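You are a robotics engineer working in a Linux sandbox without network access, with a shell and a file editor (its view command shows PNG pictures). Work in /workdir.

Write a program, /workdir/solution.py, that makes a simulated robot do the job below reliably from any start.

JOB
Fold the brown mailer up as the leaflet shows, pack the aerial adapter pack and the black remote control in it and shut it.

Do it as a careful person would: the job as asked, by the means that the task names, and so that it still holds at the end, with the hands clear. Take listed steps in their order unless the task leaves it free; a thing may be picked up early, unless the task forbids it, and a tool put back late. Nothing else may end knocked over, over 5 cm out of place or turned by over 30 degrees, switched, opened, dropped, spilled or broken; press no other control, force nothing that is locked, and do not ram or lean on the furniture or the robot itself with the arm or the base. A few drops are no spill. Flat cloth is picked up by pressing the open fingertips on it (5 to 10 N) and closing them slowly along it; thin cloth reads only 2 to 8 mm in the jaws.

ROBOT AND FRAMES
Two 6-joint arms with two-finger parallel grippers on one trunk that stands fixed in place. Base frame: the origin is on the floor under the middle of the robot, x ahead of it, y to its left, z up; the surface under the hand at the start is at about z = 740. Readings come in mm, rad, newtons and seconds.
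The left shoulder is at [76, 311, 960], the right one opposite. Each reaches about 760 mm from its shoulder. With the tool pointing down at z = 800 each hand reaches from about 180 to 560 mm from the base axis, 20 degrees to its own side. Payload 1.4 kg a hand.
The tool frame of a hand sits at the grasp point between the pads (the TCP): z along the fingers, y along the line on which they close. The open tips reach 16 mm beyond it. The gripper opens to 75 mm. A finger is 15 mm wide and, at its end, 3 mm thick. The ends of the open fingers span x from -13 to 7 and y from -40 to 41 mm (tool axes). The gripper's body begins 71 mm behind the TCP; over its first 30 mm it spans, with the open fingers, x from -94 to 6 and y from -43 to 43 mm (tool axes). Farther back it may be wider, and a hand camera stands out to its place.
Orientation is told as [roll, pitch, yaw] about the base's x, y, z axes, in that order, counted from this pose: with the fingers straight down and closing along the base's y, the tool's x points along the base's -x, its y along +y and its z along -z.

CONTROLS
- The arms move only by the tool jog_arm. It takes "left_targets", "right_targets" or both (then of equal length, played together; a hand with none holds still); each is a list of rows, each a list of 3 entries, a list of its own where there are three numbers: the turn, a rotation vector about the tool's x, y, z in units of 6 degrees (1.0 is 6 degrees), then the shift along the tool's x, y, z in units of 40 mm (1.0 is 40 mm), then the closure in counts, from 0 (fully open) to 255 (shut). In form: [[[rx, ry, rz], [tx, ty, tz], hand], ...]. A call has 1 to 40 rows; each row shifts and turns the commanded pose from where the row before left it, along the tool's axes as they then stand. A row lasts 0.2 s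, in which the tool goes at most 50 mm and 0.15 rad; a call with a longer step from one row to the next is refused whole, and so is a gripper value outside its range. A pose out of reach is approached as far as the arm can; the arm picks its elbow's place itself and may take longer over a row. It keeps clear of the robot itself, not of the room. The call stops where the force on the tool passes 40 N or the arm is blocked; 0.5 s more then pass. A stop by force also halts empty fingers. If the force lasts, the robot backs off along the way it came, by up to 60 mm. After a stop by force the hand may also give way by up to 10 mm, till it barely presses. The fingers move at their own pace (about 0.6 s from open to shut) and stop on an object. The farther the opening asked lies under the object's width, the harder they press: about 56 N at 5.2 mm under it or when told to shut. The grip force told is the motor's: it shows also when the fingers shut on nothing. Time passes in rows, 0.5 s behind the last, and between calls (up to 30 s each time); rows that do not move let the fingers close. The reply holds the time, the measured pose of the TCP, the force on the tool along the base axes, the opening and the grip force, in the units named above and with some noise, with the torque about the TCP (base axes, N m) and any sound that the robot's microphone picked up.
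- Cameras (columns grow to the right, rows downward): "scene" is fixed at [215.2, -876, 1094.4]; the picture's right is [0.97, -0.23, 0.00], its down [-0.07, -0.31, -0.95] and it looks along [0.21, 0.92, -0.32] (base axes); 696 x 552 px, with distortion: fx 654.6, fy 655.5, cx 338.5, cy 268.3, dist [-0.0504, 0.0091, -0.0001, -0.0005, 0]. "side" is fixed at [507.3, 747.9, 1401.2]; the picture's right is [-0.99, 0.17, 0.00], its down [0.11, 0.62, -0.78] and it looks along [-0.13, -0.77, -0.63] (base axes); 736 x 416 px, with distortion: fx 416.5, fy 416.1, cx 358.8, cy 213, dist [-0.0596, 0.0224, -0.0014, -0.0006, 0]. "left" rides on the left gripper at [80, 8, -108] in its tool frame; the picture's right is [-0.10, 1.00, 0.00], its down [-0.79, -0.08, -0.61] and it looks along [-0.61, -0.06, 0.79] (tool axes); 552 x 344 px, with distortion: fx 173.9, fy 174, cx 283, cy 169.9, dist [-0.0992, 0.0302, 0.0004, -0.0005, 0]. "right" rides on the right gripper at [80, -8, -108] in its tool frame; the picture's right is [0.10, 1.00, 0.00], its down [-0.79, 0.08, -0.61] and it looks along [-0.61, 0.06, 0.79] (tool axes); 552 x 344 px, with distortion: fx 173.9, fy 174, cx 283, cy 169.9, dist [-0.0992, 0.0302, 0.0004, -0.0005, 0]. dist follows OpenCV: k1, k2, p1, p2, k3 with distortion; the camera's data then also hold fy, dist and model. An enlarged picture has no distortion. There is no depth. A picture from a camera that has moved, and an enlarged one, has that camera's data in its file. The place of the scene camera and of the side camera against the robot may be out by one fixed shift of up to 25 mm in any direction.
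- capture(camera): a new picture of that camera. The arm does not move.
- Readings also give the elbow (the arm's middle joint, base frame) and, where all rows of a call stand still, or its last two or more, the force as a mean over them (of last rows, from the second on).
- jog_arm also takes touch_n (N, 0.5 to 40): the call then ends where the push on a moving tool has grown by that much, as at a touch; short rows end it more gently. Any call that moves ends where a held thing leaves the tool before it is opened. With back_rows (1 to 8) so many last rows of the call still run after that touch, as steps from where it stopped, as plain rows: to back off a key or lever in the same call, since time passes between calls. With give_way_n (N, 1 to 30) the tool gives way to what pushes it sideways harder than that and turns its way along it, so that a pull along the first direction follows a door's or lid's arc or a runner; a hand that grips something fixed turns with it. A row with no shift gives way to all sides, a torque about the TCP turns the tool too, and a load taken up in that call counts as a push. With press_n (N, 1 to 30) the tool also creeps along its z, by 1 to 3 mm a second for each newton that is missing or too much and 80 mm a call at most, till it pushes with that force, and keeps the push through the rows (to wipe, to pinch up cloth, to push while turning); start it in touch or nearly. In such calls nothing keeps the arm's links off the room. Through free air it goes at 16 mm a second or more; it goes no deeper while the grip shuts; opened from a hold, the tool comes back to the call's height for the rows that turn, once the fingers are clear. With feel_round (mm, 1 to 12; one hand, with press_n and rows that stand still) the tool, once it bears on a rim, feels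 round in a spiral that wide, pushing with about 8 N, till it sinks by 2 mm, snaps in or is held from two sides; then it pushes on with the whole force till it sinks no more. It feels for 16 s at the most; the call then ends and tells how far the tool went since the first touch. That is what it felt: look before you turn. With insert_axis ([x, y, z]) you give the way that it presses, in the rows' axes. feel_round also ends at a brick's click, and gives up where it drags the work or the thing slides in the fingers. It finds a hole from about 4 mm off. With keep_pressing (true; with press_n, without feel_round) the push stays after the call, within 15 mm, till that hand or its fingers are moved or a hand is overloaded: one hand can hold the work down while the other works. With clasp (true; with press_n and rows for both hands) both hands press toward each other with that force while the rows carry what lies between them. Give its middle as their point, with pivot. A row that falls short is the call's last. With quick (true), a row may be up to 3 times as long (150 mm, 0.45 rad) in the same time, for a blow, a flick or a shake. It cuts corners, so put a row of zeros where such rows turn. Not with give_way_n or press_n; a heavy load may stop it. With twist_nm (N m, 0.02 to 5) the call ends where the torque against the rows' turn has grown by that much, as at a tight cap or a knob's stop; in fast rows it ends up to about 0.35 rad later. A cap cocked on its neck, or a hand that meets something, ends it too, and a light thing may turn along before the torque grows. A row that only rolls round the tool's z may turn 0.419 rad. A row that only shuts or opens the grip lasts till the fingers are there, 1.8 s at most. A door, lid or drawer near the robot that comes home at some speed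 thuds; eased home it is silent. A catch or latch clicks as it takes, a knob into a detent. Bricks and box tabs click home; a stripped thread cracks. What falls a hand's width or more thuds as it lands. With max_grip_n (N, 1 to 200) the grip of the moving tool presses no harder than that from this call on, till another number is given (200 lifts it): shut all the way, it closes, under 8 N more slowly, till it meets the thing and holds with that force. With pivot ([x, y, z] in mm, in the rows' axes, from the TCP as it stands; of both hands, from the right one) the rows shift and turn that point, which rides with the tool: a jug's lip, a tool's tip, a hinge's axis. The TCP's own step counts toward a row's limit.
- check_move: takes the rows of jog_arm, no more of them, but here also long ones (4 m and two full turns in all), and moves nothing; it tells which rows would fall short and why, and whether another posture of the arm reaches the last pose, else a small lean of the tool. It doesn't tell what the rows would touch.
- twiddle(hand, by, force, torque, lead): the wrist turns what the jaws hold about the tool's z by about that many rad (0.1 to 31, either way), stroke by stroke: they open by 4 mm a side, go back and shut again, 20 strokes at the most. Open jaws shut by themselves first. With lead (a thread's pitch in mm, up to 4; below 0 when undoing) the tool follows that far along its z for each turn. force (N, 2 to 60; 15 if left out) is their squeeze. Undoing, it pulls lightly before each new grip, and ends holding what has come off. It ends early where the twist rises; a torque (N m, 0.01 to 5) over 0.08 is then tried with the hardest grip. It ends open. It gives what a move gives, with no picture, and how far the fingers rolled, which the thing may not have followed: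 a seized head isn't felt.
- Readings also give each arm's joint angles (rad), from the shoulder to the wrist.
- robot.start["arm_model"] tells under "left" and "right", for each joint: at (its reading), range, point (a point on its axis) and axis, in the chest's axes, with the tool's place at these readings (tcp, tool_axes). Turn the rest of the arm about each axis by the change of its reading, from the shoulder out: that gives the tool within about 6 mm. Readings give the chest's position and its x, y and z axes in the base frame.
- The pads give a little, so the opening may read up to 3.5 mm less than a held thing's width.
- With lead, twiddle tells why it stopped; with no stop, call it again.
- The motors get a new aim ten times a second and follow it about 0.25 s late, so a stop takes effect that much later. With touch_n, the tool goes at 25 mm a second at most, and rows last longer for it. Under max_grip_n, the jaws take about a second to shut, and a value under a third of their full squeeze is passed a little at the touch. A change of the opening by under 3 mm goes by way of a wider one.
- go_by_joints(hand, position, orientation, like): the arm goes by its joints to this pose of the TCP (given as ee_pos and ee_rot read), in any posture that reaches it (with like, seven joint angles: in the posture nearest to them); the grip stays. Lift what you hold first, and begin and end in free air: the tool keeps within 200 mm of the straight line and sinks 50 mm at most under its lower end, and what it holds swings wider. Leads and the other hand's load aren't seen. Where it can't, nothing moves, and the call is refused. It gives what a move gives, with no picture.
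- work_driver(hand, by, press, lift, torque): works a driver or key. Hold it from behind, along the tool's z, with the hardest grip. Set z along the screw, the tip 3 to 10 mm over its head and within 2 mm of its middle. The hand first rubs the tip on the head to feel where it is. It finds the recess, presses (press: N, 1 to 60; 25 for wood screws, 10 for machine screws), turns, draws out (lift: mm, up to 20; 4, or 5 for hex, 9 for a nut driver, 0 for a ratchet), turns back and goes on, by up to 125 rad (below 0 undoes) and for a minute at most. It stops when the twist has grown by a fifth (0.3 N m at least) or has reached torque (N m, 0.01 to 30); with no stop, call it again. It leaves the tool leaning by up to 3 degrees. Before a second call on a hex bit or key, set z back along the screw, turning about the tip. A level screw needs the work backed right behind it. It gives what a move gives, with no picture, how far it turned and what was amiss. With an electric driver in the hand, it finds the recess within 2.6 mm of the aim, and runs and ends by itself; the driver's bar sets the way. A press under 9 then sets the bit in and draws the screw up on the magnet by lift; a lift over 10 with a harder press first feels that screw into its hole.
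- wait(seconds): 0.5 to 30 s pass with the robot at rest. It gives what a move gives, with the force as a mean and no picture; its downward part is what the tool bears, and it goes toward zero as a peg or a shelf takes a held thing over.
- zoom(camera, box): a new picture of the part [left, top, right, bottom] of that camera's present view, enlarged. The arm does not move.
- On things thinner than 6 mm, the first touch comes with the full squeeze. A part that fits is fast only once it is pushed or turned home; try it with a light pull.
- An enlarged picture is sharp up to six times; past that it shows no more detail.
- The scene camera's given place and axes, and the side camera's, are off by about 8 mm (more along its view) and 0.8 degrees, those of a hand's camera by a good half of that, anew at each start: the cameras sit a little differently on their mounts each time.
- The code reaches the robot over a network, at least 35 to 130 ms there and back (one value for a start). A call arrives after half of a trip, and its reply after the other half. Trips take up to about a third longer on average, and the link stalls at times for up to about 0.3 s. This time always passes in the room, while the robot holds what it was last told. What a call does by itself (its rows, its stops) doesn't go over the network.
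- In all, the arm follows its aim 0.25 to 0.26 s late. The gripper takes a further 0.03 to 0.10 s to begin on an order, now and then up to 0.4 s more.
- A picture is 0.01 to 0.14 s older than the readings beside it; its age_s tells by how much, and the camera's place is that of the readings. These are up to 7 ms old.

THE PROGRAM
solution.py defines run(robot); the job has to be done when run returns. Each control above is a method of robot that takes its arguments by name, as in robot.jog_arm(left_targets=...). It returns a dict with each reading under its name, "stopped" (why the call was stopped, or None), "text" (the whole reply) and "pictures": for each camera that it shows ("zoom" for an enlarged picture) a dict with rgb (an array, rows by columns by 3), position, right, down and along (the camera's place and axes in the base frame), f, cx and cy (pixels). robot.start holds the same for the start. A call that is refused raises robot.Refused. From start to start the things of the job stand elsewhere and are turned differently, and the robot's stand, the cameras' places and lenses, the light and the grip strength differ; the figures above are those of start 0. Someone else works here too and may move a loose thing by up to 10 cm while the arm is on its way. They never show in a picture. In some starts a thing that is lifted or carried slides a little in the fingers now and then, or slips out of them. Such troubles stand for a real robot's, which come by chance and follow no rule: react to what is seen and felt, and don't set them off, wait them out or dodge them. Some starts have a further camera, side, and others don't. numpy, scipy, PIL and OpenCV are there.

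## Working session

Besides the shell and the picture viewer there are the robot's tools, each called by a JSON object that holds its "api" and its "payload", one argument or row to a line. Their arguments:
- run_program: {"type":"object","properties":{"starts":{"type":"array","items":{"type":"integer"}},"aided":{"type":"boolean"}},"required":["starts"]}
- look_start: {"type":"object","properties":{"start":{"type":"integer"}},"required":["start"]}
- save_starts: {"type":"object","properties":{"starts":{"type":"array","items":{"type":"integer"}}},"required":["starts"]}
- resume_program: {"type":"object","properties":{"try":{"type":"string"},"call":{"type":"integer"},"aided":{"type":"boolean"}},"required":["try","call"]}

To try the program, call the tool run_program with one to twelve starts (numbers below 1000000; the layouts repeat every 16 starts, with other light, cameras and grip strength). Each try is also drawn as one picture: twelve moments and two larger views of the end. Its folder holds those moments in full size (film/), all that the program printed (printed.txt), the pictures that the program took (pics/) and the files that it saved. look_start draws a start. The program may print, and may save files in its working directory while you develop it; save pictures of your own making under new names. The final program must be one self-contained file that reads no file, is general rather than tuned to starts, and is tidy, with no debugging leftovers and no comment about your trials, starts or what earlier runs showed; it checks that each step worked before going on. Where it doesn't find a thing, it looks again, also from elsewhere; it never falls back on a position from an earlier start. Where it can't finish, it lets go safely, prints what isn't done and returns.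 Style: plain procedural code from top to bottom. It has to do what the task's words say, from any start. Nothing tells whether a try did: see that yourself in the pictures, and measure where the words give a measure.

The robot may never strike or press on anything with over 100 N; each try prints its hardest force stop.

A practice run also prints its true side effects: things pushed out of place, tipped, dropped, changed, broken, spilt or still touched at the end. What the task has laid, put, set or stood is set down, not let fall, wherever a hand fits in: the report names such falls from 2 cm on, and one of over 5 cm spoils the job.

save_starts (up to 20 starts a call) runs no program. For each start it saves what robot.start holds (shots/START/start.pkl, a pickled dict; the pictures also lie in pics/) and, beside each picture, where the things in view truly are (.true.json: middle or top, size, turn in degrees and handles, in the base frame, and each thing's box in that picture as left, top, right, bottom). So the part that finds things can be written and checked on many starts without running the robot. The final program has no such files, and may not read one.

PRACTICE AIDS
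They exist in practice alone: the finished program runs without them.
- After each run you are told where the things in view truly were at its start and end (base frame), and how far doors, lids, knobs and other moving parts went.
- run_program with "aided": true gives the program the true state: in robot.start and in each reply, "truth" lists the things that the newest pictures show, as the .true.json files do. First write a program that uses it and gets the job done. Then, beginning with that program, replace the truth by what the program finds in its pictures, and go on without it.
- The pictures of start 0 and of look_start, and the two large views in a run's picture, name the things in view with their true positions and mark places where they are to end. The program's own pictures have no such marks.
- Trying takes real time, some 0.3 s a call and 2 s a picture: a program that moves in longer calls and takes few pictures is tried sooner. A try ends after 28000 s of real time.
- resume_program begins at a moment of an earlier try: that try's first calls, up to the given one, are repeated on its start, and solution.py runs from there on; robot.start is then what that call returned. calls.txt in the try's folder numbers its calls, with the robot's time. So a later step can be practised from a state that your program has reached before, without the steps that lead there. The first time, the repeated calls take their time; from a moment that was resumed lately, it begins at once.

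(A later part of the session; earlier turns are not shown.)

```bash
cd /workdir && cat src/c_vision.py
```

```text
# ---------------------------------------------------------------- seeing


def camera_pose(pic):
    R = np.array([pic["right"], pic["down"], pic["along"]], float).T
    return frame(Rotation.from_matrix(R).as_matrix(), pic["position"])


def project(pic, P):
    """Pixels of points given in the camera's own frame; nan for those that it cannot see."""
    z = np.where(P[..., 2] > 15, P[..., 2], np.nan)
    x, y = P[..., 0] / z, P[..., 1] / z
    if "dist" in pic:
        k1, k2, p1, p2, k3 = pic["dist"]
        r2 = x * x + y * y
        g = 1 + r2 * (k1 + r2 * (k2 + r2 * k3))
        x, y = x * g + 2 * p1 * x * y + p2 * (r2 + 2 * x * x), y * g + p1 * (r2 + 2 * y * y) + 2 * p2 * x * y
    return np.stack([pic["cx"] + pic["f"] * x, pic["cy"] + pic.get("fy", pic["f"]) * y], -1)


def sample(image, px):
    px = np.nan_to_num(px, nan=-1e4).clip(-1e4, 1e4).astype(np.float32)
    flat = px.reshape(-1, 2)
    pad = np.zeros((-len(flat) % 1000, 2), np.float32)
    grid = np.vstack([flat, pad]).reshape(-1, 1000, 2)
    out = cv2.remap(image, grid, None, cv2.INTER_LINEAR, borderMode=cv2.BORDER_CONSTANT, borderValue=(np.nan,) * 4)
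    return out.reshape((-1,) + image.shape[2:])[:len(flat)].reshape(px.shape[:-1] + image.shape[2:])


def outline_points(polygon, spacing):
    """Points along a polygon's sides, with the outward direction at each."""
    P = np.array(polygon, float)
    Q = np.roll(P, -1, 0)
    turn = np.sign(np.sum(P[:, 0] * Q[:, 1] - P[:, 1] * Q[:, 0]))
    points, normals = [], []
    for a, b in zip(P, Q):
        length = np.linalg.norm(b - a)
        n = int(round(length / spacing))
        for i in range(n):
            points.append(a + (b - a) * (i + 0.5) / n)
            normals.append(turn * vec(b[1] - a[1], a[0] - b[0]) / length)
    return np.array(points).reshape(-1, 2), np.array(normals).reshape(-1, 2)


def in_polygon(polygon, P):
    A = np.array(polygon, float)
    B = np.roll(A, -1, 0)
    x, y = P[..., 0, None], P[..., 1, None]
    dy = np.where(B[:, 1] == A[:, 1], 1e-9, B[:, 1] - A[:, 1])
    crossing = ((A[:, 1] > y) != (B[:, 1] > y)) & (x < A[:, 0] + (y - A[:, 1]) * (B[:, 0] - A[:, 0]) / dy)
    return crossing.sum(-1) % 2 == 1


def on_blank(P):
    return np.any([in_polygon(p[3], P) for p in PANELS.values()], 0)


def blank_edges(spacing=4.0):
    points, normals = [], []
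    for _, _, _, polygon in PANELS.values():
        p, n = outline_points(polygon, spacing)
        free = ~on_blank(p + 1.0 * n)
        points.append(p[free])
        normals.append(n[free])
    for slot in SLOTS:
        p, n = outline_points(slot, spacing)
        points.append(p)
        normals.append(-n)
    p, n = np.vstack(points), np.vstack(normals)
    return np.c_[p, np.full(len(p), CARD)], np.c_[n, np.zeros(len(n))]


BLANK_EDGE, BLANK_NORMAL = blank_edges()


def hand_hulls(opening):
    """The gripper as convex pieces, in its tool frame."""
    hulls = [[(x, y, z) for x in (-94, 6) for y in (-43, 43) for z in (-92, -69)],
             [(-44 + 33 * np.cos(a), 33 * np.sin(a), z) for a in np.arange(0, 6.2, 0.5) for z in (-92, -200)]]
    for s in (1, -1):
        hulls.append([(x, s * (opening / 2 + y), z) for z, fin, thick in ((16, -6, 3), (-54, -86, 24), (-71, -90, 24))
                      for x in (fin, 7) for y in (-0.5, thick)])
    return [np.array(h, float) for h in hulls]


def hidden_by_hands(pic):
    mask = np.zeros(pic["rgb"].shape[:2], np.uint8)
    view = inv(pic["pose"])
    for hand, (T, opening) in pic["hands"].items():
        hulls = hand_hulls(opening)
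        if hand != pic["hand"]:
            hulls.append(np.array([(x, y, z) for x in (-14, 106) for y in (-24, 24) for z in (-138, -102)], float))
        for hull in hulls:
            edges = np.linspace(hull[:, None], hull[None], 5).reshape(-1, 3)
            P = apply(view @ T, edges)
            P = P[(P[:, 2] > 16) & (np.hypot(P[:, 0], P[:, 1]) < 2.6 * P[:, 2])]
            if len(P) > 2:
                cv2.fillConvexPoly(mask, cv2.convexHull(np.round(project(pic, P)).astype(np.int32)), 1)
    size = 7 if S["sightings"] else 25
    return cv2.dilate(mask, np.ones((size, size), np.uint8)) > 0


def camera_at(pic, e):
    return true_pose(pic["hand"], pic["q"], e) @ twist(e[6:12]) @ pic["mount"]


def colours(pic):
    """Adds the images that the search works on. They are nan where a hand is in the way."""
    rgb = cv2.GaussianBlur(pic["rgb"].astype(np.float32), (0, 0), 0.6)
    hidden = hidden_by_hands(pic)
    warmth = np.log((rgb[..., 0] + 4) / (rgb[..., 2] + 4))
    grey = (np.abs(warmth - 0.03) < 0.17) & (rgb[..., 1] > 70) & ~hidden
    level = np.median(warmth[grey]) if grey.sum() > 2000 else 0.03
    pic["warmth"] = np.where(hidden, np.nan, warmth - level).astype(np.float32)
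    pic["brown"] = np.where(hidden, np.nan, rgb[..., 0] - np.exp(level) * rgb[..., 2]).astype(np.float32)
    pic["light"] = np.where(hidden, np.nan, rgb.mean(-1)).astype(np.float32)
    return pic


def prepare(pic, hand):
    pic = dict(pic, hand=hand, q=read_joints(S["last"], hand), hands={h: (where(h), S["last"][h + "_width"]) for h in HANDS})
    pic["mount"] = inv(forward(S["chain"][hand], pic["q"])[0]) @ camera_pose(pic)
    pic["pose"] = camera_at(pic, S["error"][hand])
    return colours(pic)


def look(hand):
    return prepare(S["robot"].capture(camera=hand)["pictures"][hand], hand)


MAP_STEP = 4.0
MAP = np.stack(np.meshgrid(np.arange(40, 860, MAP_STEP), np.arange(-700, 700, MAP_STEP), indexing="ij"), -1)


def from_above(pic, image, height, grid=MAP):
    """A picture's image laid out on a grid at this height over the table; nan where it is not seen."""
    P = apply(inv(pic["pose"]), np.dstack([grid, np.full(grid.shape[:2], TABLE + height)]))
    P[np.hypot(P[..., 0], P[..., 1]) > 2.4 * P[..., 2]] = np.nan
    return sample(image, project(pic, P))


def flat_at(x, y, yaw):
    return frame(rot_z(yaw), (x, y, TABLE))


def square(half, step):
    return np.stack(np.meshgrid(*2 * [np.arange(-half, half + 1) * step], indexing="ij"), -1)


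def mean_vote(votes):
    votes = np.array(votes)
    return (np.nansum(votes, 0) / np.maximum(1, np.isfinite(votes).sum(0))).astype(np.float32)


def best_match(vote, grid, shape, yaws):
    """Where on the grid, and turned by which of the yaws, the shape agrees best with the votes; and how well."""
    half = len(shape) // 2
    padded, best = cv2.copyMakeBorder(vote, *4 * [half], cv2.BORDER_CONSTANT), (None, -9.0)
    for yaw in yaws:
        turned = cv2.warpAffine(shape, cv2.getRotationMatrix2D((half, half), float(yaw), 1), shape.shape[:2])
        score = cv2.matchTemplate(padded, turned, cv2.TM_CCORR) / np.abs(shape).sum()
        i = np.unravel_index(score.argmax(), score.shape)
        if score[i] > best[1]:
            best = (flat_at(*grid[i], yaw), score[i])
    return best


def card_likeness(pic):
    return (np.clip((pic["warmth"] - 0.21) / 0.1, -1, 1) * np.clip(pic["light"] / 30 - 0.3, 0, 1)).astype(np.float32)


def spot_blank(pics):
    """The place of the flat blank, to a centimetre or two, and how well it matches there (0 to 1)."""
    shape = on_blank(square(80, MAP_STEP)).astype(np.float32)
    shape = 2 * shape - cv2.dilate(shape, np.ones((13, 13), np.uint8))
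    return best_match(mean_vote([from_above(pic, card_likeness(pic), CARD) for pic in pics]),
                      MAP, shape, range(-180, 180, 3))


# The ways in which each thing can lie, the usual one first: its length, width and height then, and the bands of colour
# that run along its top.
THINGS = {"aerial adapter pack": [((80, 45, 20), {"blue": (8.5, 22.5), "white": (-22.5, 8.5)}),
                                  ((80, 45, 20), {"white": (-22.5, 22.5)}), ((80, 20, 45), {"white": (-10, 10)})],
          "black remote control": [((92, 40, 18), {"black": (-20, 20)}), ((92, 18, 40), {"black": (-9, 9)})]}


def colour_votes(pic, colour, grid, heights, shaded):
    """Above 0 where, at all these heights, the picture shows the colour. Light and dark count against what is around,
    but in the mailer's shade black counts against the whole picture."""
    step, votes = grid[1, 0, 0] - grid[0, 0, 0], []
    for height in heights:
        light, warmth = (from_above(pic, pic[k], height, grid) for k in ("light", "warmth"))
        around = np.where(np.isfinite(light), light, np.nanmedian(pic["light"])).astype(np.uint8)
        around = np.nanmedian(pic["light"]) if shaded and colour == "black" else cv2.medianBlur(around, int(140 / step) | 1)
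        light = light / (1.0 + around)
        votes.append({"black": np.minimum((0.62 - light) / 0.1, (0.25 - warmth) / 0.08),
                      "white": np.minimum((light - 1.08) / 0.08, (0.2 - warmth) / 0.05),
                      "blue": (-0.35 - warmth) / 0.15}[colour])
    vote = np.min(votes, 0).clip(-1, 1).astype(np.float32)
    filled = cv2.morphologyEx(np.nan_to_num(vote, nan=-1), cv2.MORPH_CLOSE,
                              np.ones(2 * [max(5, int(14 / step) | 1)], np.uint8))
    return np.where(np.isfinite(vote), filled, np.nan)


def match_top(pics, size, bands, floor, grid, yaws):
    """Where on the grid a thing of this size and with these bands agrees best with the pictures.
    On the table, a picture that shows card does not count where another one sees past the mailer."""
    step, votes, shapes = grid[1, 0, 0] - grid[0, 0, 0], [], []
    clear = np.array([from_above(pic, pic["warmth"], size[2], grid) < 0.3 for pic in pics])
    blocked = ~clear & clear.any(0) & (floor == 0)
    for colour, (low, high) in bands.items():
        outside = (np.abs(square(int(70 / step), step) - (0, (low + high) / 2)) - (size[0] / 2, (high - low) / 2)).max(-1)
        inner, rim = np.clip(0.5 - outside / step, 0, 1), np.clip(0.5 - (outside - 10) / step, 0, 1)
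        shapes.append(inner / inner.sum() - (rim - inner) / (rim - inner).sum())
        heights = floor + size[2] * (vec(0.1, 0.9) if colour == "black" else vec(1))
        votes.append(mean_vote(np.where(blocked, np.nan,
                                        [colour_votes(pic, colour, grid, heights, floor > 0) for pic in pics])))
    votes = np.dstack(votes)
    votes[(grid[..., 0] < 150) | (grid[..., 0] > 700) | (np.abs(grid[..., 1]) > 640)] = -1
    return best_match(votes, grid, np.dstack(shapes).astype(np.float32), yaws)


def spot_thing(pics, name, near=None, floor=0):
    """The thing's place, with its length along the first axis; None if it is not seen on the table, or near `near`.
    Its size as it lies goes to S["size"]. One that has slipped may have tumbled over, near its last place."""
    best, enough = None, 0.35 if near is None else 0.5
    for i, (size, bands) in enumerate(THINGS[name] if name in S["slipped"] else THINGS[name][:1]):
        near = S["things"][name] if i and near is None else near
        T = match_top(pics, size, bands, floor, MAP if near is None else square(45, 4.0) + near[:2, 3], range(0, 360, 10))[0]
        T, score = match_top(pics, size, bands, floor, square(85, 1.0) + T[:2, 3], yaw_of(T) + np.arange(-10, 11, 2)); S["dbg"] = [*(S["dbg"] if i else []), round(float(score), 2)]
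        if score > max(enough, 0.6 if i else 0):
            best, enough, S["size"][name] = T, score + 0.15, size
    return best


def find_edges(pic, px, across, reach):
    """How far along `across` the nearest step from card to not card lies from each pixel; nan if none."""
    s = np.arange(-reach - 1, reach + 1.01, 0.25)
    profile = sample(pic["brown"], px[:, None] + s[None, :, None] * across[:, None])
    step = np.nan_to_num(profile[:, :-8] - profile[:, 8:])
    s = s[4:-4]
    k = (step * np.exp(-0.5 * (s / reach) ** 2)).argmax(1)
    found = (step[np.arange(len(k)), k] > 9) & (k > 0) & (k < len(s) - 1)
    return np.where(found, s[k], np.nan)


def edge_pixels(pic, view, points, normals, along):
    """The pixels of edge points, and the picture's direction across the edge, away from the card."""
    P = apply(view, points)
    P[np.hypot(P[:, 0], P[:, 1]) > 2.4 * P[:, 2]] = np.nan
    px = project(pic, P)
    t = project(pic, apply(view, points + 0.5 * along)) - px
    outward = project(pic, apply(view, points + 0.5 * normals)) - px
    across = np.c_[t[:, 1], -t[:, 0]] / (np.linalg.norm(t, axis=1)[:, None] + 1e-9)
    return px, across * np.sign((across * outward).sum(1))[:, None]


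def fit_camera(pic, B, reaches=(24, 24, 16, 16, 12, 8, 5, 3, 3, 2)):
    """The camera's pose in the frame of the flat blank, its covariance, and the share of edges that fit."""
    C = inv(B) @ pic["pose"]
    scale = vec(1, 1, 1, 0.004, 0.004, 0.004)
    along = np.cross((0, 0, 1.0), BLANK_NORMAL)
    for reach in reaches:
        px, across = edge_pixels(pic, inv(C), BLANK_EDGE, BLANK_NORMAL, along)
        seen = np.isfinite(sample(pic["brown"], px))
        miss = find_edges(pic, px, across, reach)
        ok = np.isfinite(miss)
        if ok.sum() < 40:
            return C, None, 0.0
        J = np.array([((project(pic, apply(inv(C @ twist(d)), BLANK_EDGE[ok])) - px[ok]) * across[ok]).sum(1)
                      for d in np.diag(0.1 * scale)]).T / 0.1
        J, miss, x = np.nan_to_num(J), miss[ok], np.zeros(6)
        for _ in range(6):
            weight = 1 / (1 + ((miss - J @ x) / max(0.5, reach / 5)) ** 2)
            H = J.T @ (J * weight[:, None]) + 0.02 * np.eye(6)
            x = np.linalg.solve(H, J.T @ (weight * miss))
        C = C @ twist(x * scale)
    return C, 4 * np.linalg.inv(H) * np.outer(scale, scale), (np.abs(miss) < 1).sum() / seen.sum()


def sight_blank(pics):
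    """Adds these pictures of the flat blank, which lies at the newest of S["places"], to what is known of the arms."""
    count = 0
    for pic in pics:
        pic["pose"] = camera_at(pic, S["error"][pic["hand"]])
        C, cov, share = fit_camera(pic, flat_at(*S["places"][-1]))
        pic["dbg"] = (C, share)
        if share > 0.5:
            cov = cov + np.diag(np.r_[3 * [0.6], 3 * [0.004]] ** 2)
            keep = {k: pic[k] for k in ("hand", "q", "mount")}
            S["sightings"].append((keep, len(S["places"]) - 1, C, np.linalg.inv(np.linalg.cholesky(cov))))
            count += 1
    if count:
        adjust()
    return count


ERROR_MEAN = np.r_[np.radians([0, -0.5, 0.8]), np.zeros(12)]
ERROR_SD = np.r_[np.radians([0.6, 0.3, 0.5, 3.0, 2.0, 3.0]), 6, 6, 6, np.radians([0.4, 0.4, 0.3]), 4, 4, 4]


def slope(f, x, step):
    y = f(x)
    return y, np.array([f(x + d) - y for d in np.diag(step)]).T / step


def adjust():
    """Fits the errors of both arms and the blank's places to all sightings."""
    x = np.r_[S["error"]["left"], S["error"]["right"], np.ravel(S["places"])]
    step = np.r_[ERROR_SD, 1, 1, 1] * 1e-3
    for _ in range(3):
        H, g = 1e-4 * np.eye(len(x)), np.zeros(len(x))
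        terms = []
        for i, hand in enumerate(HANDS):
            def prior(e):
                off = true_pose(hand, S["usual"][hand], e) - forward(S["chain"][hand], S["usual"][hand])[0]
                return (np.r_[e[:12], off[:3, 3]] - ERROR_MEAN) / ERROR_SD
            own = np.arange(15) + 15 * i
            terms.append((own, *slope(prior, x[own], step[:15]), 1.0))
        for pic, place, C, whiten in S["sightings"]:
            def miss(e):
                D = inv(flat_at(*e[15:]) @ C) @ camera_at(pic, e)
                return whiten @ np.r_[D[:3, 3], cv2.Rodrigues(D[:3, :3])[0][:, 0]]
            own = np.r_[np.arange(15) + 15 * HANDS.index(pic["hand"]), np.arange(3) + 30 + 3 * place]
            r, J = slope(miss, x[own], step)
            terms.append((own, r, J, (1 + r @ r / 20) ** -0.5))
        for own, r, J, weight in terms:
            H[np.ix_(own, own)] += weight * J.T @ J
            g[own] += weight * J.T @ r
        x = x - np.linalg.solve(H, g)
    S["error"] = {hand: x[15 * i:15 * i + 15] for i, hand in enumerate(HANDS)}
    S["places"] = list(x[30:].reshape(-1, 3))
    S["box"] = flat_at(*S["places"][-1])
    S["dbg"] = np.array([t[1] for t in terms[2:]])


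PLAIN = {"f": 100.0, "cx": 220.0, "cy": 140.0}
PLAIN_RAYS = np.dstack([*np.meshgrid((np.arange(440) - 220) / 100, (np.arange(280) - 140) / 100), np.ones((280, 440))])
PANEL_EDGES = {name: outline_points(panel[3], 4.0) for name, panel in PANELS.items()}


def silhouette(view, frames):
    """The mailer as the camera PLAIN would see it."""
    mask = np.zeros(PLAIN_RAYS.shape[:2], np.uint8)
    for name, T in frames.items():
        polygon = np.array(PANELS[name][3])
        P = apply(view @ T, np.c_[polygon, np.full(len(polygon), CARD / 2)])
        if P[:, 2].min() < 20:
            P = np.linspace(P, np.roll(P, -1, 0), 30, axis=1).reshape(-1, 3)
            P = P[P[:, 2] >= 20]
        if len(P) > 2:
            cv2.fillPoly(mask, [np.round(8 * project(PLAIN, P)).astype(np.int32)], 1, shift=3)
    return mask


def card_votes(pic):
    """For each pixel of PLAIN: above 0 where the picture shows card, below where it does not."""
    if "votes" not in pic:
        votes = np.nan_to_num(sample(card_likeness(pic), project(pic, 100 * PLAIN_RAYS)))
        pic["votes"] = (votes / np.linalg.norm(PLAIN_RAYS, axis=-1) ** 3).astype(np.float32)
    return pic["votes"]


def overlap(pics, B, angles):
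    frames = panel_frames(angles)
    return sum(float((card_votes(pic) * silhouette(inv(pic["pose"]) @ B, frames)).sum()) for pic in pics)


def search_mailer(pics, B, angles, doubts):
    """Moves the mailer, and tries the angles listed for the creases in `doubts`, till it covers the card best."""
    for size in (32, 16, 8, 4):
        for _ in range(8):
            shifts = [B @ frame(rot_z(s * d[2] * size / 3), s * size * vec(*d[:2], 0)) for d in np.eye(3) for s in (1, -1)]
            scores = [overlap(pics, C, angles) for C in shifts]
            if max(scores) < overlap(pics, B, angles) * (1 + size / 400) + 2:
                break
            B = shifts[int(np.argmax(scores))]
        tried = [{**angles, **dict(zip(doubts, choice))} for choice in product(*doubts.values())]
        angles = max(tried, key=lambda a: overlap(pics, B, a))
    return B, angles


def outline_seen(pic, view, frames):
    """For each panel, the points of its edge that border on something else than card in this picture."""
    mask = silhouette(view, frames).astype(np.float32)
    out = {}
    for name, (points, normals) in PANEL_EDGES.items():
        V = view @ frames[name]
        face = CARD * (inv(V)[2, 3] > CARD / 2)
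        points, normals = np.c_[points, np.full(len(points), face)], np.c_[normals, np.zeros(len(points))]
        along = np.cross((0, 0, 1.0), normals)
        plain, across = edge_pixels(PLAIN, V, points, normals, along)
        free = sample(mask, plain + 2.5 * across) < 0.2
        px, across = edge_pixels(pic, V, points, normals, along)
        free &= np.isfinite(sample(pic["brown"], px))
        if free.any():
            out[name] = (points[free], px[free], across[free])
    return out


def fit_mailer(pics, B, angles, free, reaches=(10, 8, 5, 3, 3, 2)):
    """Fits the mailer's place and the creases named in `free` to its outline. Also tells the share that fits."""
    sd = np.r_[20, 20, 8, np.full(len(free), 10.0), np.tile(np.r_[3 * [0.6], 3 * [0.004]], len(pics))]
    n = 3 + len(free)

    def state(x):
        x = x * sd
        now = {**angles, **{name: angles.get(name, 0.0) + d for name, d in zip(free, x[3:n])}}
        return (B @ frame(rot_z(x[2]), (*x[:2], 0)), now,
                [pic["pose"] @ twist(d) for pic, d in zip(pics, x[n:].reshape(-1, 6))])

    x, share = np.zeros(len(sd)), 0.0
    for reach in reaches:
        placed, now, cameras = state(x)
        frames = panel_frames(now)
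        edges = [(i, name, *edge) for i, pic in enumerate(pics)
                 for name, edge in outline_seen(pic, inv(cameras[i]) @ placed, frames).items()]
        if not edges:
            break
        miss = np.concatenate([find_edges(pics[i], px, across, reach) for i, _, _, px, across in edges])

        def shifts(y):
            placed, now, cameras = state(y)
            frames, views = panel_frames(now), [inv(C) @ placed for C in cameras]
            return np.concatenate([((project(pics[i], apply(views[i] @ frames[name], points)) - px) * across).sum(1)
                                   for i, name, points, px, across in edges])
        ok = np.isfinite(miss)
        share = np.mean(np.abs(np.nan_to_num(miss, nan=9)) < 1.3)
        J, miss, d = np.nan_to_num(slope(shifts, x, np.full(len(x), 1e-3))[1][ok]), miss[ok], np.zeros(len(x))
        for _ in range(6):
            weight = 0.3 / (1 + ((miss - J @ d) / max(0.6, reach / 5)) ** 2)
            H = J.T @ (J * weight[:, None]) + np.eye(len(x))
            d = np.linalg.solve(H, J.T @ (weight * miss) - x)
        x = x + d
    return (*state(x)[:2], share)
```

View /workdir/runs/109_start138/pics/041_left.png

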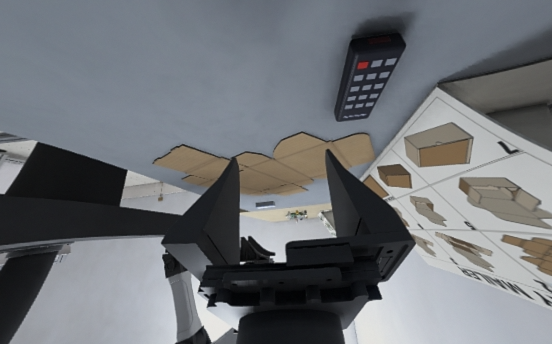

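View /workdir/runs/109_start138/pics/044_left.png

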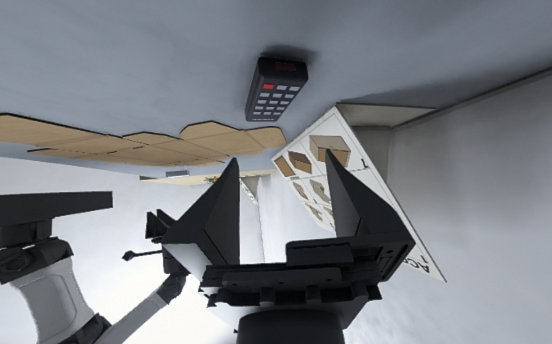

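View /workdir/runs/109_start138/pics/046_left.png

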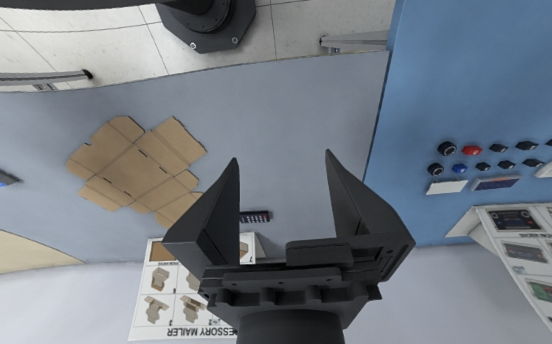

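View /workdir/runs/109_start138/pics/050_left.png

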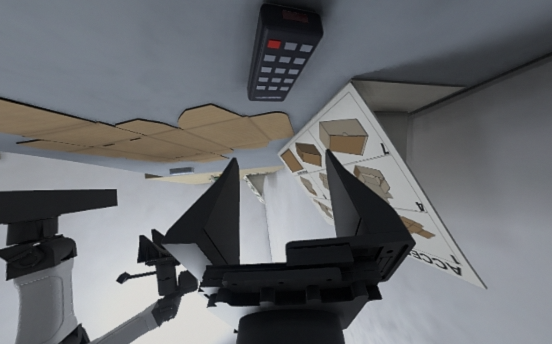

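```bash
cd /workdir && cut -c1-260 runs/109_start138/calls.txt | sed -n 28,80p; for i in 041 044 050 056; do cat runs/109_start138/pics/${i}_left.json; echo; done
```

```text
28 34.7 s jog_arm
29 36.9 s jog_arm
30 38.3 s jog_arm
31 39.7 s jog_arm
32 42.0 s jog_arm
33 46.6 s jog_arm
34 46.7 s capture
35 53.3 s jog_arm
36 53.4 s capture
37 56.7 s jog_arm
38 56.8 s capture
39 56.9 s capture
40 61.5 s jog_arm
41 61.6 s capture
42 65.1 s jog_arm
43 65.2 s capture
44 65.3 s capture
45 69.9 s jog_arm
46 70.0 s capture
47 73.3 s jog_arm
48 73.4 s capture
49 73.5 s capture
50 78.0 s jog_arm
51 78.1 s capture
52 81.4 s jog_arm
53 81.5 s capture
54 81.6 s capture
55 86.2 s jog_arm
56 86.3 s capture
57 89.5 s jog_arm
58 89.7 s capture
59 89.8 s capture
60 90.7 s go_by_joints
61 91.5 s go_by_joints
62 92.7 s jog_arm
63 94.1 s jog_arm
64 94.9 s go_by_joints
65 95.9 s jog_arm
66 97.1 s jog_arm
67 98.7 s jog_arm
68 99.5 s go_by_joints
69 100.7 s jog_arm
{"position": [571.7, 341.4, 867.7], "right": [0.9938, -0.1081, -0.0253], "down": [-0.0111, -0.3232, 0.9462], "along": [-0.1104, -0.9402, -0.3225], "f": 173.9, "cx": 283.0, "cy": 169.9, "fy": 174.0, "dist": [-0.0992, 0.0302, 0.0004, -0.0005, 0], "model": "radial", "age_s": 0.041}
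{"position": [581.0, 356.1, 808.3], "right": [0.9464, 0.3159, -0.0675], "down": [0.0958, -0.0751, 0.9925], "along": [0.3085, -0.9458, -0.1014], "f": 173.9, "cx": 283.0, "cy": 169.9, "fy": 174.0, "dist": [-0.0992, 0.0302, 0.0004, -0.0005, 0], "model": "radial", "age_s": 0.028}
{"position": [585.2, 329.1, 818.6], "right": [0.958, 0.2813, -0.0562], "down": [0.0823, -0.0816, 0.9932], "along": [0.2748, -0.9562, -0.1013], "f": 173.9, "cx": 283.0, "cy": 169.9, "fy": 174.0, "dist": [-0.0992, 0.0302, 0.0004, -0.0005, 0], "model": "radial", "age_s": 0.021}
{"position": [584.4, 333.0, 818.5], "right": [0.9587, 0.2788, -0.0558], "down": [0.0807, -0.0786, 0.9937], "along": [0.2727, -0.9571, -0.0978], "f": 173.9, "cx": 283.0, "cy": 169.9, "fy": 174.0, "dist": [-0.0992, 0.0302, 0.0004, -0.0005, 0], "model": "radial", "age_s": 0.027}
```

```bash
cd /workdir && cat src/h_job.py && cat w/build.sh && cat w/dev.py && cat w/f1.py && cat w/t25.py
```

```text
# ---------------------------------------------------------------- the job


def lay_out():
    pics = survey(); note("surveyed")
    S["foot"] = max(600, leaflet_foot(pics)); dump("survey", "", pics); say("foot", S["foot"])
    S["things"] = {name: find_thing(name, pics) for name in THINGS}
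    for name in THINGS:
        if in_the_way(name):
            park(name)


def fold_back():
    s = S["flip"] = 1 if S["box"][1, 1] > 0 else -1
    folder, holder = HANDS[::s]
    S["angles"].update({"back": 90, "lid": 0, "back ear+": -35, "back ear-": -35})
    found = {"back": 0}
    for _ in range(4):
        if found["back"] < 8:
            drag_blank(flat_at(min(400, S["foot"] - 242), -83 * s, 90 * s - 90), S["foot"] - 20); stage("placed")
        if found["back"] < 35:
            lift_lid(folder, holder)
        fold_back_wall(folder, holder, found["back"])
        found = relocate({"back": range(0, 105, 10), "lid": range(0, 91, 30)})[0]
        if found["back"] > 85 and found["lid"] < 3:
            return
    if found["back"] < 78 or found["lid"] > 12:
        raise Trouble("the back wall does not stay upright")


def fold_front():
    holder, folder = HANDS[::S["flip"]]
    S["angles"].update({"front": 88, "front ear+": -25, "front ear-": -25})
    angle = 0
    for _ in range(3):
        fold_front_wall(folder, holder, angle)
        angle = relocate({"front": (0, 20, 40, 88)})[0]["front"]; stage("front")
        if angle > 50:
            turn_lid_away(folder)
            relocate()
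            return
    raise Trouble("the front wall does not stay upright")


def fold_in_ears():
    for holder, tag in zip(HANDS, "+-"):
        ears = ("front ear" + tag, "back ear" + tag)
        S["angles"].update({ear: 92 for ear in ears})
        for _ in range(3):
            put_back()
            hold_front(holder, OTHER[holder])
            fold_ears(OTHER[holder])
            let_go(holder)
            found = relocate({ear: (-30, 92) for ear in ears})[0]
            if min(found[ear] for ear in ears) > 30:
                break
        else:
            raise Trouble("the ears do not stay folded in")


def fold_side(folder, tag):
    holder, standing = OTHER[folder], False
    S["angles"].update({part + tag: 90 for part in ("outer", "top", "inner")})
    for attempt in range(4):
        put_back()
        hold_front(holder, folder)
        if standing:
            must(move({folder: [behind_side(92)]}, mm=20))
        else:
            S["clicks"] = 0
            square_up(folder, 9 * attempt)
        if standing or stand_side(folder, holder):
            roll_side(folder, holder)
        else:
            must(move({folder: [at_side(170, 70, 60), at_side(230, 120, 40)]}, mm=20)); note("blocked")
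        let_go(holder)
        found = relocate({"outer" + tag: range(0, 91, 15), "top" + tag: (0, 45, 90), "inner" + tag: (0, 45, 90)})[0]; stage("side" + tag)
        standing = found["outer" + tag] > 80
        if standing and S["clicks"] >= 2:
            break
    if not standing:
        raise Trouble("a side wall does not lock")


def fold_sides():
    for folder, tag in zip(HANDS, "-+"):
        fold_side(folder, tag)


def pack_things():
    for name in THINGS:
        put_back()
        pack(name)


def shut():
    left, right = HANDS
    put_back()
    hold_lid(left)
    fold_wing(right)
    leave_wing(left)
    fold_wing(left)
    leave_wing(right); stage("wings")
    tuck_in(right, left)
    press_lid(right)
    S["angles"].update({"lid": 90, "tuck": 90, "wing+": 100, "wing-": 100})
    if relocate({"lid": range(0, 91, 10), "tuck": (45, 90)})[0]["lid"] < 75:
        raise Trouble("the lid does not stay shut")


def withdraw():
    """Sets down what a hand holds, opens both and lifts them clear."""
    for hand in HANDS:
        stay(hand)
    for hand in HANDS:
        with suppress(Trouble, S["robot"].Refused):
            if S["loaded"] == hand:
                move({hand: [raised(where(hand), TABLE + 6 - fingertip(hand)[2])]}, mm=8, touch_n=6)
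                S["loaded"] = None
            jaws(hand, S["last"][hand + "_width"] + 20, 3, max_grip_n=200)
            send({hand: [S["aim"][hand] @ frame(p=(0, 0, -mm)) for mm in range(15, 91, 15)]}, jolts=0)
        with suppress(Trouble, S["robot"].Refused):
            move({hand: [own_side(hand, 330, 330, 970)]}, mm=30)


STEPS = [("find and clear the mailer", lay_out), ("fold the back wall", fold_back), ("fold the front wall", fold_front),
         ("fold the ears in", fold_in_ears), ("roll the side walls", fold_sides), ("pack the things", pack_things),
         ("shut the lid", shut)]


def run(robot):
    begin(robot)
    for i, (_, step) in enumerate(STEPS):
        try:
            step(); stage(step.__name__)
        except (Trouble, robot.Refused) as trouble:
            failed(trouble)
            withdraw()
            print(f"Stopped, as {trouble}. Not done: {', '.join(name for name, _ in STEPS[i:])}.")
            return
    print("The mailer is folded, packed and shut.")
#!/bin/bash
# usage: build.sh main.py   -> solution.py = src/[a-y]_*.py + main
cd /workdir; cat src/[a-y]_*.py "$@" > solution.py; python3 -m py_compile solution.py && echo built

# ---- dev helpers
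import pickle, time, os
np.set_printoptions(precision=1, suppress=True, linewidth=200)
SHORT={'front wall':'front','back wall':'back','lid':'lid','tuck flap':'tuck'}
for a_,b_ in (('right','+'),('left','-')):
    SHORT.update({a_+' front ear':'front ear'+b_,a_+' back ear':'back ear'+b_,a_+' outer wall':'outer'+b_,a_+' wall top':'top'+b_,a_+' inner wall':'inner'+b_,a_+' lid wing':'wing'+b_})
def t_angles(r=None):
    r=r or S['last']
    return {SHORT[t['name'][13:]]:t['now'] for t in r.get('truth',[]) if 'now' in t}
def t_box(r=None):
    r=r or S['last']
    for t in r.get('truth',[]):
        if t['name']=='brown mailer': return frame(rot_z(t['yaw']),[t['centre'][0],t['centre'][1],740]),t
    return None,None
def snap(cam="scene",r=190,c=(0,20,40)):
    p=S['robot'].start['pictures'].get(cam) or pickle.load(open('/workdir/shots/%d/start.pkl'%(int(os.getcwd().split('start')[-1])%16 if 'start' in os.getcwd() else 15),'rb'))['pictures'][cam]
    x=project(p,apply(inv(camera_pose(p))@S['box'],[c]))[0]
    d=np.linalg.norm(apply(S['box'],c)-p['position']);k=r*p['f']/d
    H,W=p['rgb'].shape[:2]
    b=[int(max(0,x[0]-k)),int(max(0,x[1]-k*H/W)),int(min(W,x[0]+k)),int(min(H,x[1]+k*H/W))]
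    return S['robot'].zoom(camera=cam,box=b)['pictures']['zoom']
class Counted:
    def __init__(s,robot,n=0): s.r=robot;s.n=n;s.start=robot.start;s.Refused=robot.Refused
    def __getattr__(s,k):
        def f(**a):
            s.n+=1
            return getattr(s.r,k)(**a)
        return f
def mark(name):
    pickle.dump(({k:v for k,v in S.items() if k!='robot'},S['robot'].n,S['robot'].start),open(f'mark_{name}.pkl','wb'))
    say(f'MARK {name} call {S["robot"].n}')
def restore(robot,run,name,resync=False):
    import glob
    d,n,start=pickle.load(open(glob.glob(f'/workdir/runs/{run}*/mark_{name}.pkl')[0],'rb'))
    S.clear();S.update(d);S.setdefault('clicks',0);S.setdefault('slipped',set());S.setdefault('size',{n:f[0][0] for n,f in THINGS.items()});S['robot']=Counted(robot,n);S['robot'].start=start
    S['last']=robot.start if 'left_ee_pos' in robot.start else S['robot'].wait(seconds=0.5)
    if resync:
        for h in HANDS: S['aim'][h]=read_pose(S['last'],h);S['q'][h]=read_joints(S['last'],h)
    return S['robot']
LOG=[]
PREV={}
def note(t,want=None):
    r=S['last'];B=S['box'];o=f"{t} t={r['time_s']:.0f}"
    if r['stopped']:o+=' STOP '+str(r['stopped'])[:90]
    for k,v in r.items():
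        if 'out of reach' in k or 'sound' in k or 'hear' in k: o+=f' [{k[:25]}: {v}]'
    for h in HANDS:
        w=inv(B)@where(h)
        if h in PREV and gap(PREV[h],where(h))[0]<2.5 and abs(PREV[h+'w']-r[h+'_width'])<1: continue
        PREV[h]=where(h);PREV[h+'w']=r[h+'_width']
        o+=f" {h[0].upper()}{np.round(apply(w,(0,0,16))).astype(int)}F{np.round(np.array(r[h+'_wrist_force'])@B[:3,:3]).astype(int)}w{r[h+'_width']:.0f}g{r[h+'_finger_force']:.0f}".replace('  ',' ').replace('[ ','[')
    b,t=t_box()
    if t:
        D=inv(B)@frame(p=S.get('delta',(0,0,0)))@b
        o+=f" off{D[0,3]:.0f},{D[1,3]:.0f},{yaw_of(D):.0f},z{t['centre'][2]-741:.0f},t{t.get('tilt')} "+' '.join(f"{k.replace(' ear','E')}={v:.0f}" for k,v in sorted(t_angles().items()) if abs(v-PREV.get(k,0))>1.5);PREV.update({k:v for k,v in t_angles().items() if abs(v-PREV.get(k,0))>1.5})
    if want is not None: D=inv(want)@B;o+=f" vs wanted {D[0,3]:.0f},{D[1,3]:.0f},{yaw_of(D):.0f}"
    say(o)
def say(*a):
    with open('log.txt','a') as f: print(*a,file=f)
real_run=run
def failed(e):
    import traceback
    say('EXC',repr(e)[:200],[f'{f.name}:{f.line[:50]}' for f in traceback.extract_tb(e.__traceback__)[-3:] if f.name!='must'])
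    try: note('fail');snap()
    except Exception: pass
def run(robot):
    try: main(robot)
    except Exception as e: failed(e)
    mark('end')
def close_up(hand,P,k=40):
    """zoom of the hand's camera on the base-frame point P"""
    if 'cam' not in S: S['cam']={}
    if hand not in S['cam']: S['cam'][hand]={a:b for a,b in look(hand).items() if a in('f','fy','cx','cy','dist','mount')}
    p=dict(S['cam'][hand],hand=hand,q=read_joints(S['last'],hand));x=project(p,apply(inv(camera_at(p,S['error'][hand])),[P]))[0]
    return S['robot'].zoom(camera=hand,box=[int(max(0,x[0]-k)),int(max(0,x[1]-k*.62)),int(min(552,x[0]+k)),int(min(344,x[1]+k*.62))])
def brief(t,names,hand=None):
    r=S['last'];B=S['box'];a=t_angles();o=t+' '+' '.join(f"{n}={a.get(n,np.nan):.0f}" for n in names)
    if r['stopped']:o+=' STOP '+str(r['stopped'])[:60]
    for k,v in r.items():
        if 'out of reach' in k or 'sound' in k or 'hear' in k: o+=f' [{k[:25]}: {v}]'
    for h in ([hand] if hand else HANDS):
        o+=f" {h[0].upper()}{np.round(apply(inv(B)@where(h),(0,0,16))).astype(int)}F{np.round(np.array(r[h+'_wrist_force'])@B[:3,:3]).astype(int)}w{r[h+'_width']:.0f}"
    b,t=t_box()
    if t: D=inv(B)@b;o+=f" off{D[0,3]:.0f},{D[1,3]:.0f},{yaw_of(D):.0f},t{t.get('tilt')}"
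    say(o)
def t_thing(name):
    for cam in ('side','scene'):
        for t in S['robot'].capture(camera=cam).get('truth',[]):
            if name in t['name']: return vec(*t['centre'][:2]),(t['yaw']+90*(t['size'][1]>t['size'][0])+90)%180-90,t
def absolute():
    for h in HANDS:
        A=S['aim'][h];q=np.array(S['last'][h+'_joint angles'])
        try: S['last']=S['robot'].go_by_joints(hand=h,position=A[:3,3].tolist(),orientation=Rotation.from_matrix(A[:3,:3]@DOWN).as_euler('xyz').tolist(),like=q.tolist())
        except Exception as e: say('absolute',h,str(e)[:200])
TRUTH={}
def light_pic(p): return {k:v for k,v in p.items() if k not in('warmth','brown','light','votes','dbg')}
def look(hand):
    r=S["robot"].capture(camera=hand)
    for t in r.get('truth',[]): TRUTH[t['name']]=t
    return prepare(r["pictures"][hand], hand)
def dump(kind,label,pics,**k):
    S['nd']=S.get('nd',0)+1
    pickle.dump(dict(label=label,pics=[light_pic(p) for p in pics],truth=list(TRUTH.values()),box=S['box'],angles=dict(S['angles']),flip=S.get('flip'),S={a:S[a] for a in('chain','error','usual')},**k),open(f'd_{kind}_{S["nd"]:02d}_{label.replace(" ","_")}.pkl','wb'))
    TRUTH.clear()
USE_TRUTH=False
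def seen(pics,B,angles,share,doubts):
    import inspect
    label=inspect.stack()[2].function
    r={'truth':list(TRUTH.values())};W=t_box(r)[0];a=t_angles(r);dump('box',label,pics,delta=S.get('delta'),doubts=doubts)
    o=' '.join(f"{k.replace(' ear','E')}={a.get(k,np.nan):.0f}>{v:.0f}" for k,v in angles.items() if k in (doubts or {}) or k in('back','lid'))
    if W is None: say('SEEN',label,f'at {B[0,3]:.0f},{B[1,3]:.0f},{yaw_of(B):.0f} sh{share:.2f}',o);return
    W=frame(p=S.get('delta',(0,0,0)))@W;D=inv(W)@B;P=inv(S['box'])@W
    say(f"SEEN {label} drift{P[0,3]:.0f},{P[1,3]:.0f},{yaw_of(P):.0f} at {W[0,3]:.0f},{W[1,3]:.0f},{yaw_of(W):.0f} err{D[0,3]:.0f},{D[1,3]:.0f},{yaw_of(D):.1f} sh{share:.2f}",o)
def seen_thing(name,pics,near,label='hover',T=None):
    if label=='packed':
        D=None if T is None else inv(S['box'])@T;say('PACKED',name[:6],S['dbg'],None if T is None else f'{D[0,3]:.0f},{D[1,3]:.0f},{wrap(2*yaw_of(D)-180)/2:.0f}');return
    t=TRUTH.get(name);dump('thing',label,pics,name=name,near=near)
    if t is None: say('THING',label,name[:6],'no truth');return
    W=flat_at(*t['centre'][:2],t['yaw']+90*(t['size'][1]>t['size'][0]))
    if label!='hover':
        D=inv(frame(p=S.get('delta',(0,0,0))))@S['box'];D=inv(D)@W;say(f"THING {label} {name[:6]} at {D[0,3]:.0f},{D[1,3]:.0f},{wrap(2*yaw_of(D)-180)/2:.0f} z{t['centre'][2]-740:.0f} tilt{t['tilt']}");return
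    T=spot_thing(pics,name,near);say('THING',name[:6],W[:2,3],S['dbg'],None if T is None else ((inv(W)@T)[:2,3].round(1),round(wrap(2*yaw_of(inv(W)@T))/2)))
def stage(name):
    b,t=t_box()
    if name=='placed' and t: S['delta']=(S['box'][:3,3]-b[:3,3])
    mark(name)
def main(robot):
    real_run(Counted(robot))
import pickle,sys,glob
from multiprocessing import Pool
for f in sorted(glob.glob('/workdir/src/[a-y]_*.py')): exec(open(f).read())
A,R=THINGS
def one(a):
    f,kind=a
    d=pickle.load(open(f,'rb'));S.update(d['S']);S.update(sightings=[1],size={},slipped=set(THINGS),things={n:d['box']@frame(p=(60*s,0,0)) for n,s in zip(THINGS,(1,-1))})
    pics=[colours(p) for p in d['pics']];o=[]
    jobs={'hover':lambda:[(d['name'],d['near'],0)],'packedA':lambda:[(A,d['box'],CARD)],'packedR':lambda:[(R,d['box'],CARD)],'absent':lambda:[(n,d['box'],CARD) for n in THINGS],
      'any':lambda:[(n,None,0) for n in THINGS],'hidden':lambda:[(n,None,0) for n in THINGS],'dropR':lambda:[(R,d['box'],CARD),(R,None,0)],'drop':lambda:[(A,d['box'],CARD),(A,None,0)]}[kind]()
    for n,near,floor in jobs:
        T=spot_thing(pics,n,near,floor);D=None if T is None else inv(d['box'])@T
        o.append((kind,n[:3],f.split('runs/')[1],S['dbg'],None if T is None else (round(D[0,3]),round(D[1,3]),S['size'][n][1])))
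    return o
G=lambda p:sorted(f for r in('094','086') for f in glob.glob(f'/workdir/runs/{r}*/{p}'))
jobs=[(f,'hover') for f in G('d_thing*hover*')]+[(f,'absent') for f in G('d_box_1[01]_fold_sides*')]+[(f,'any') for f in G('d_box_1[01]_fold_sides*')+G('d_survey*')]+[(f,'hidden') for f in G('d_box*shut*')]
for d in G(''):
    p=sorted(glob.glob(d+'d_box*packed*'));jobs+=[(p[0],'packedA'),(p[-1],'packedR'),(p[-1],'packedA')]
jobs+=[(f,'dropR') for f in sorted(glob.glob('/workdir/runs/100*/d_box*packed*'))[-3:-1]+sorted(glob.glob('/workdir/runs/103*/d_box*packed*'))[-6:]]+[(f,'drop') for r in('096','099','102') for f in glob.glob(f'/workdir/runs/{r}*/d_box*packed*')]
with Pool(4) as p: out=[x for o in p.map(one,jobs) for x in o]
for k in sorted({o[:2] for o in out}):
    rows=[o for o in out if o[:2]==k];sc=np.array([o[3] for o in rows])
    print(k,len(rows),'min',sc.min(0),'max',sc.max(0),'margin',(sc[:,0]-sc[:,1:].max(1)).min().round(2),'found',sum(o[4] is not None for o in rows))
    for o in rows:
        if k[0][:4]=='drop' or (o[4] and (k[0] in('absent','hidden') or o[4][2]<30)): print('    ',*o[2:])
```

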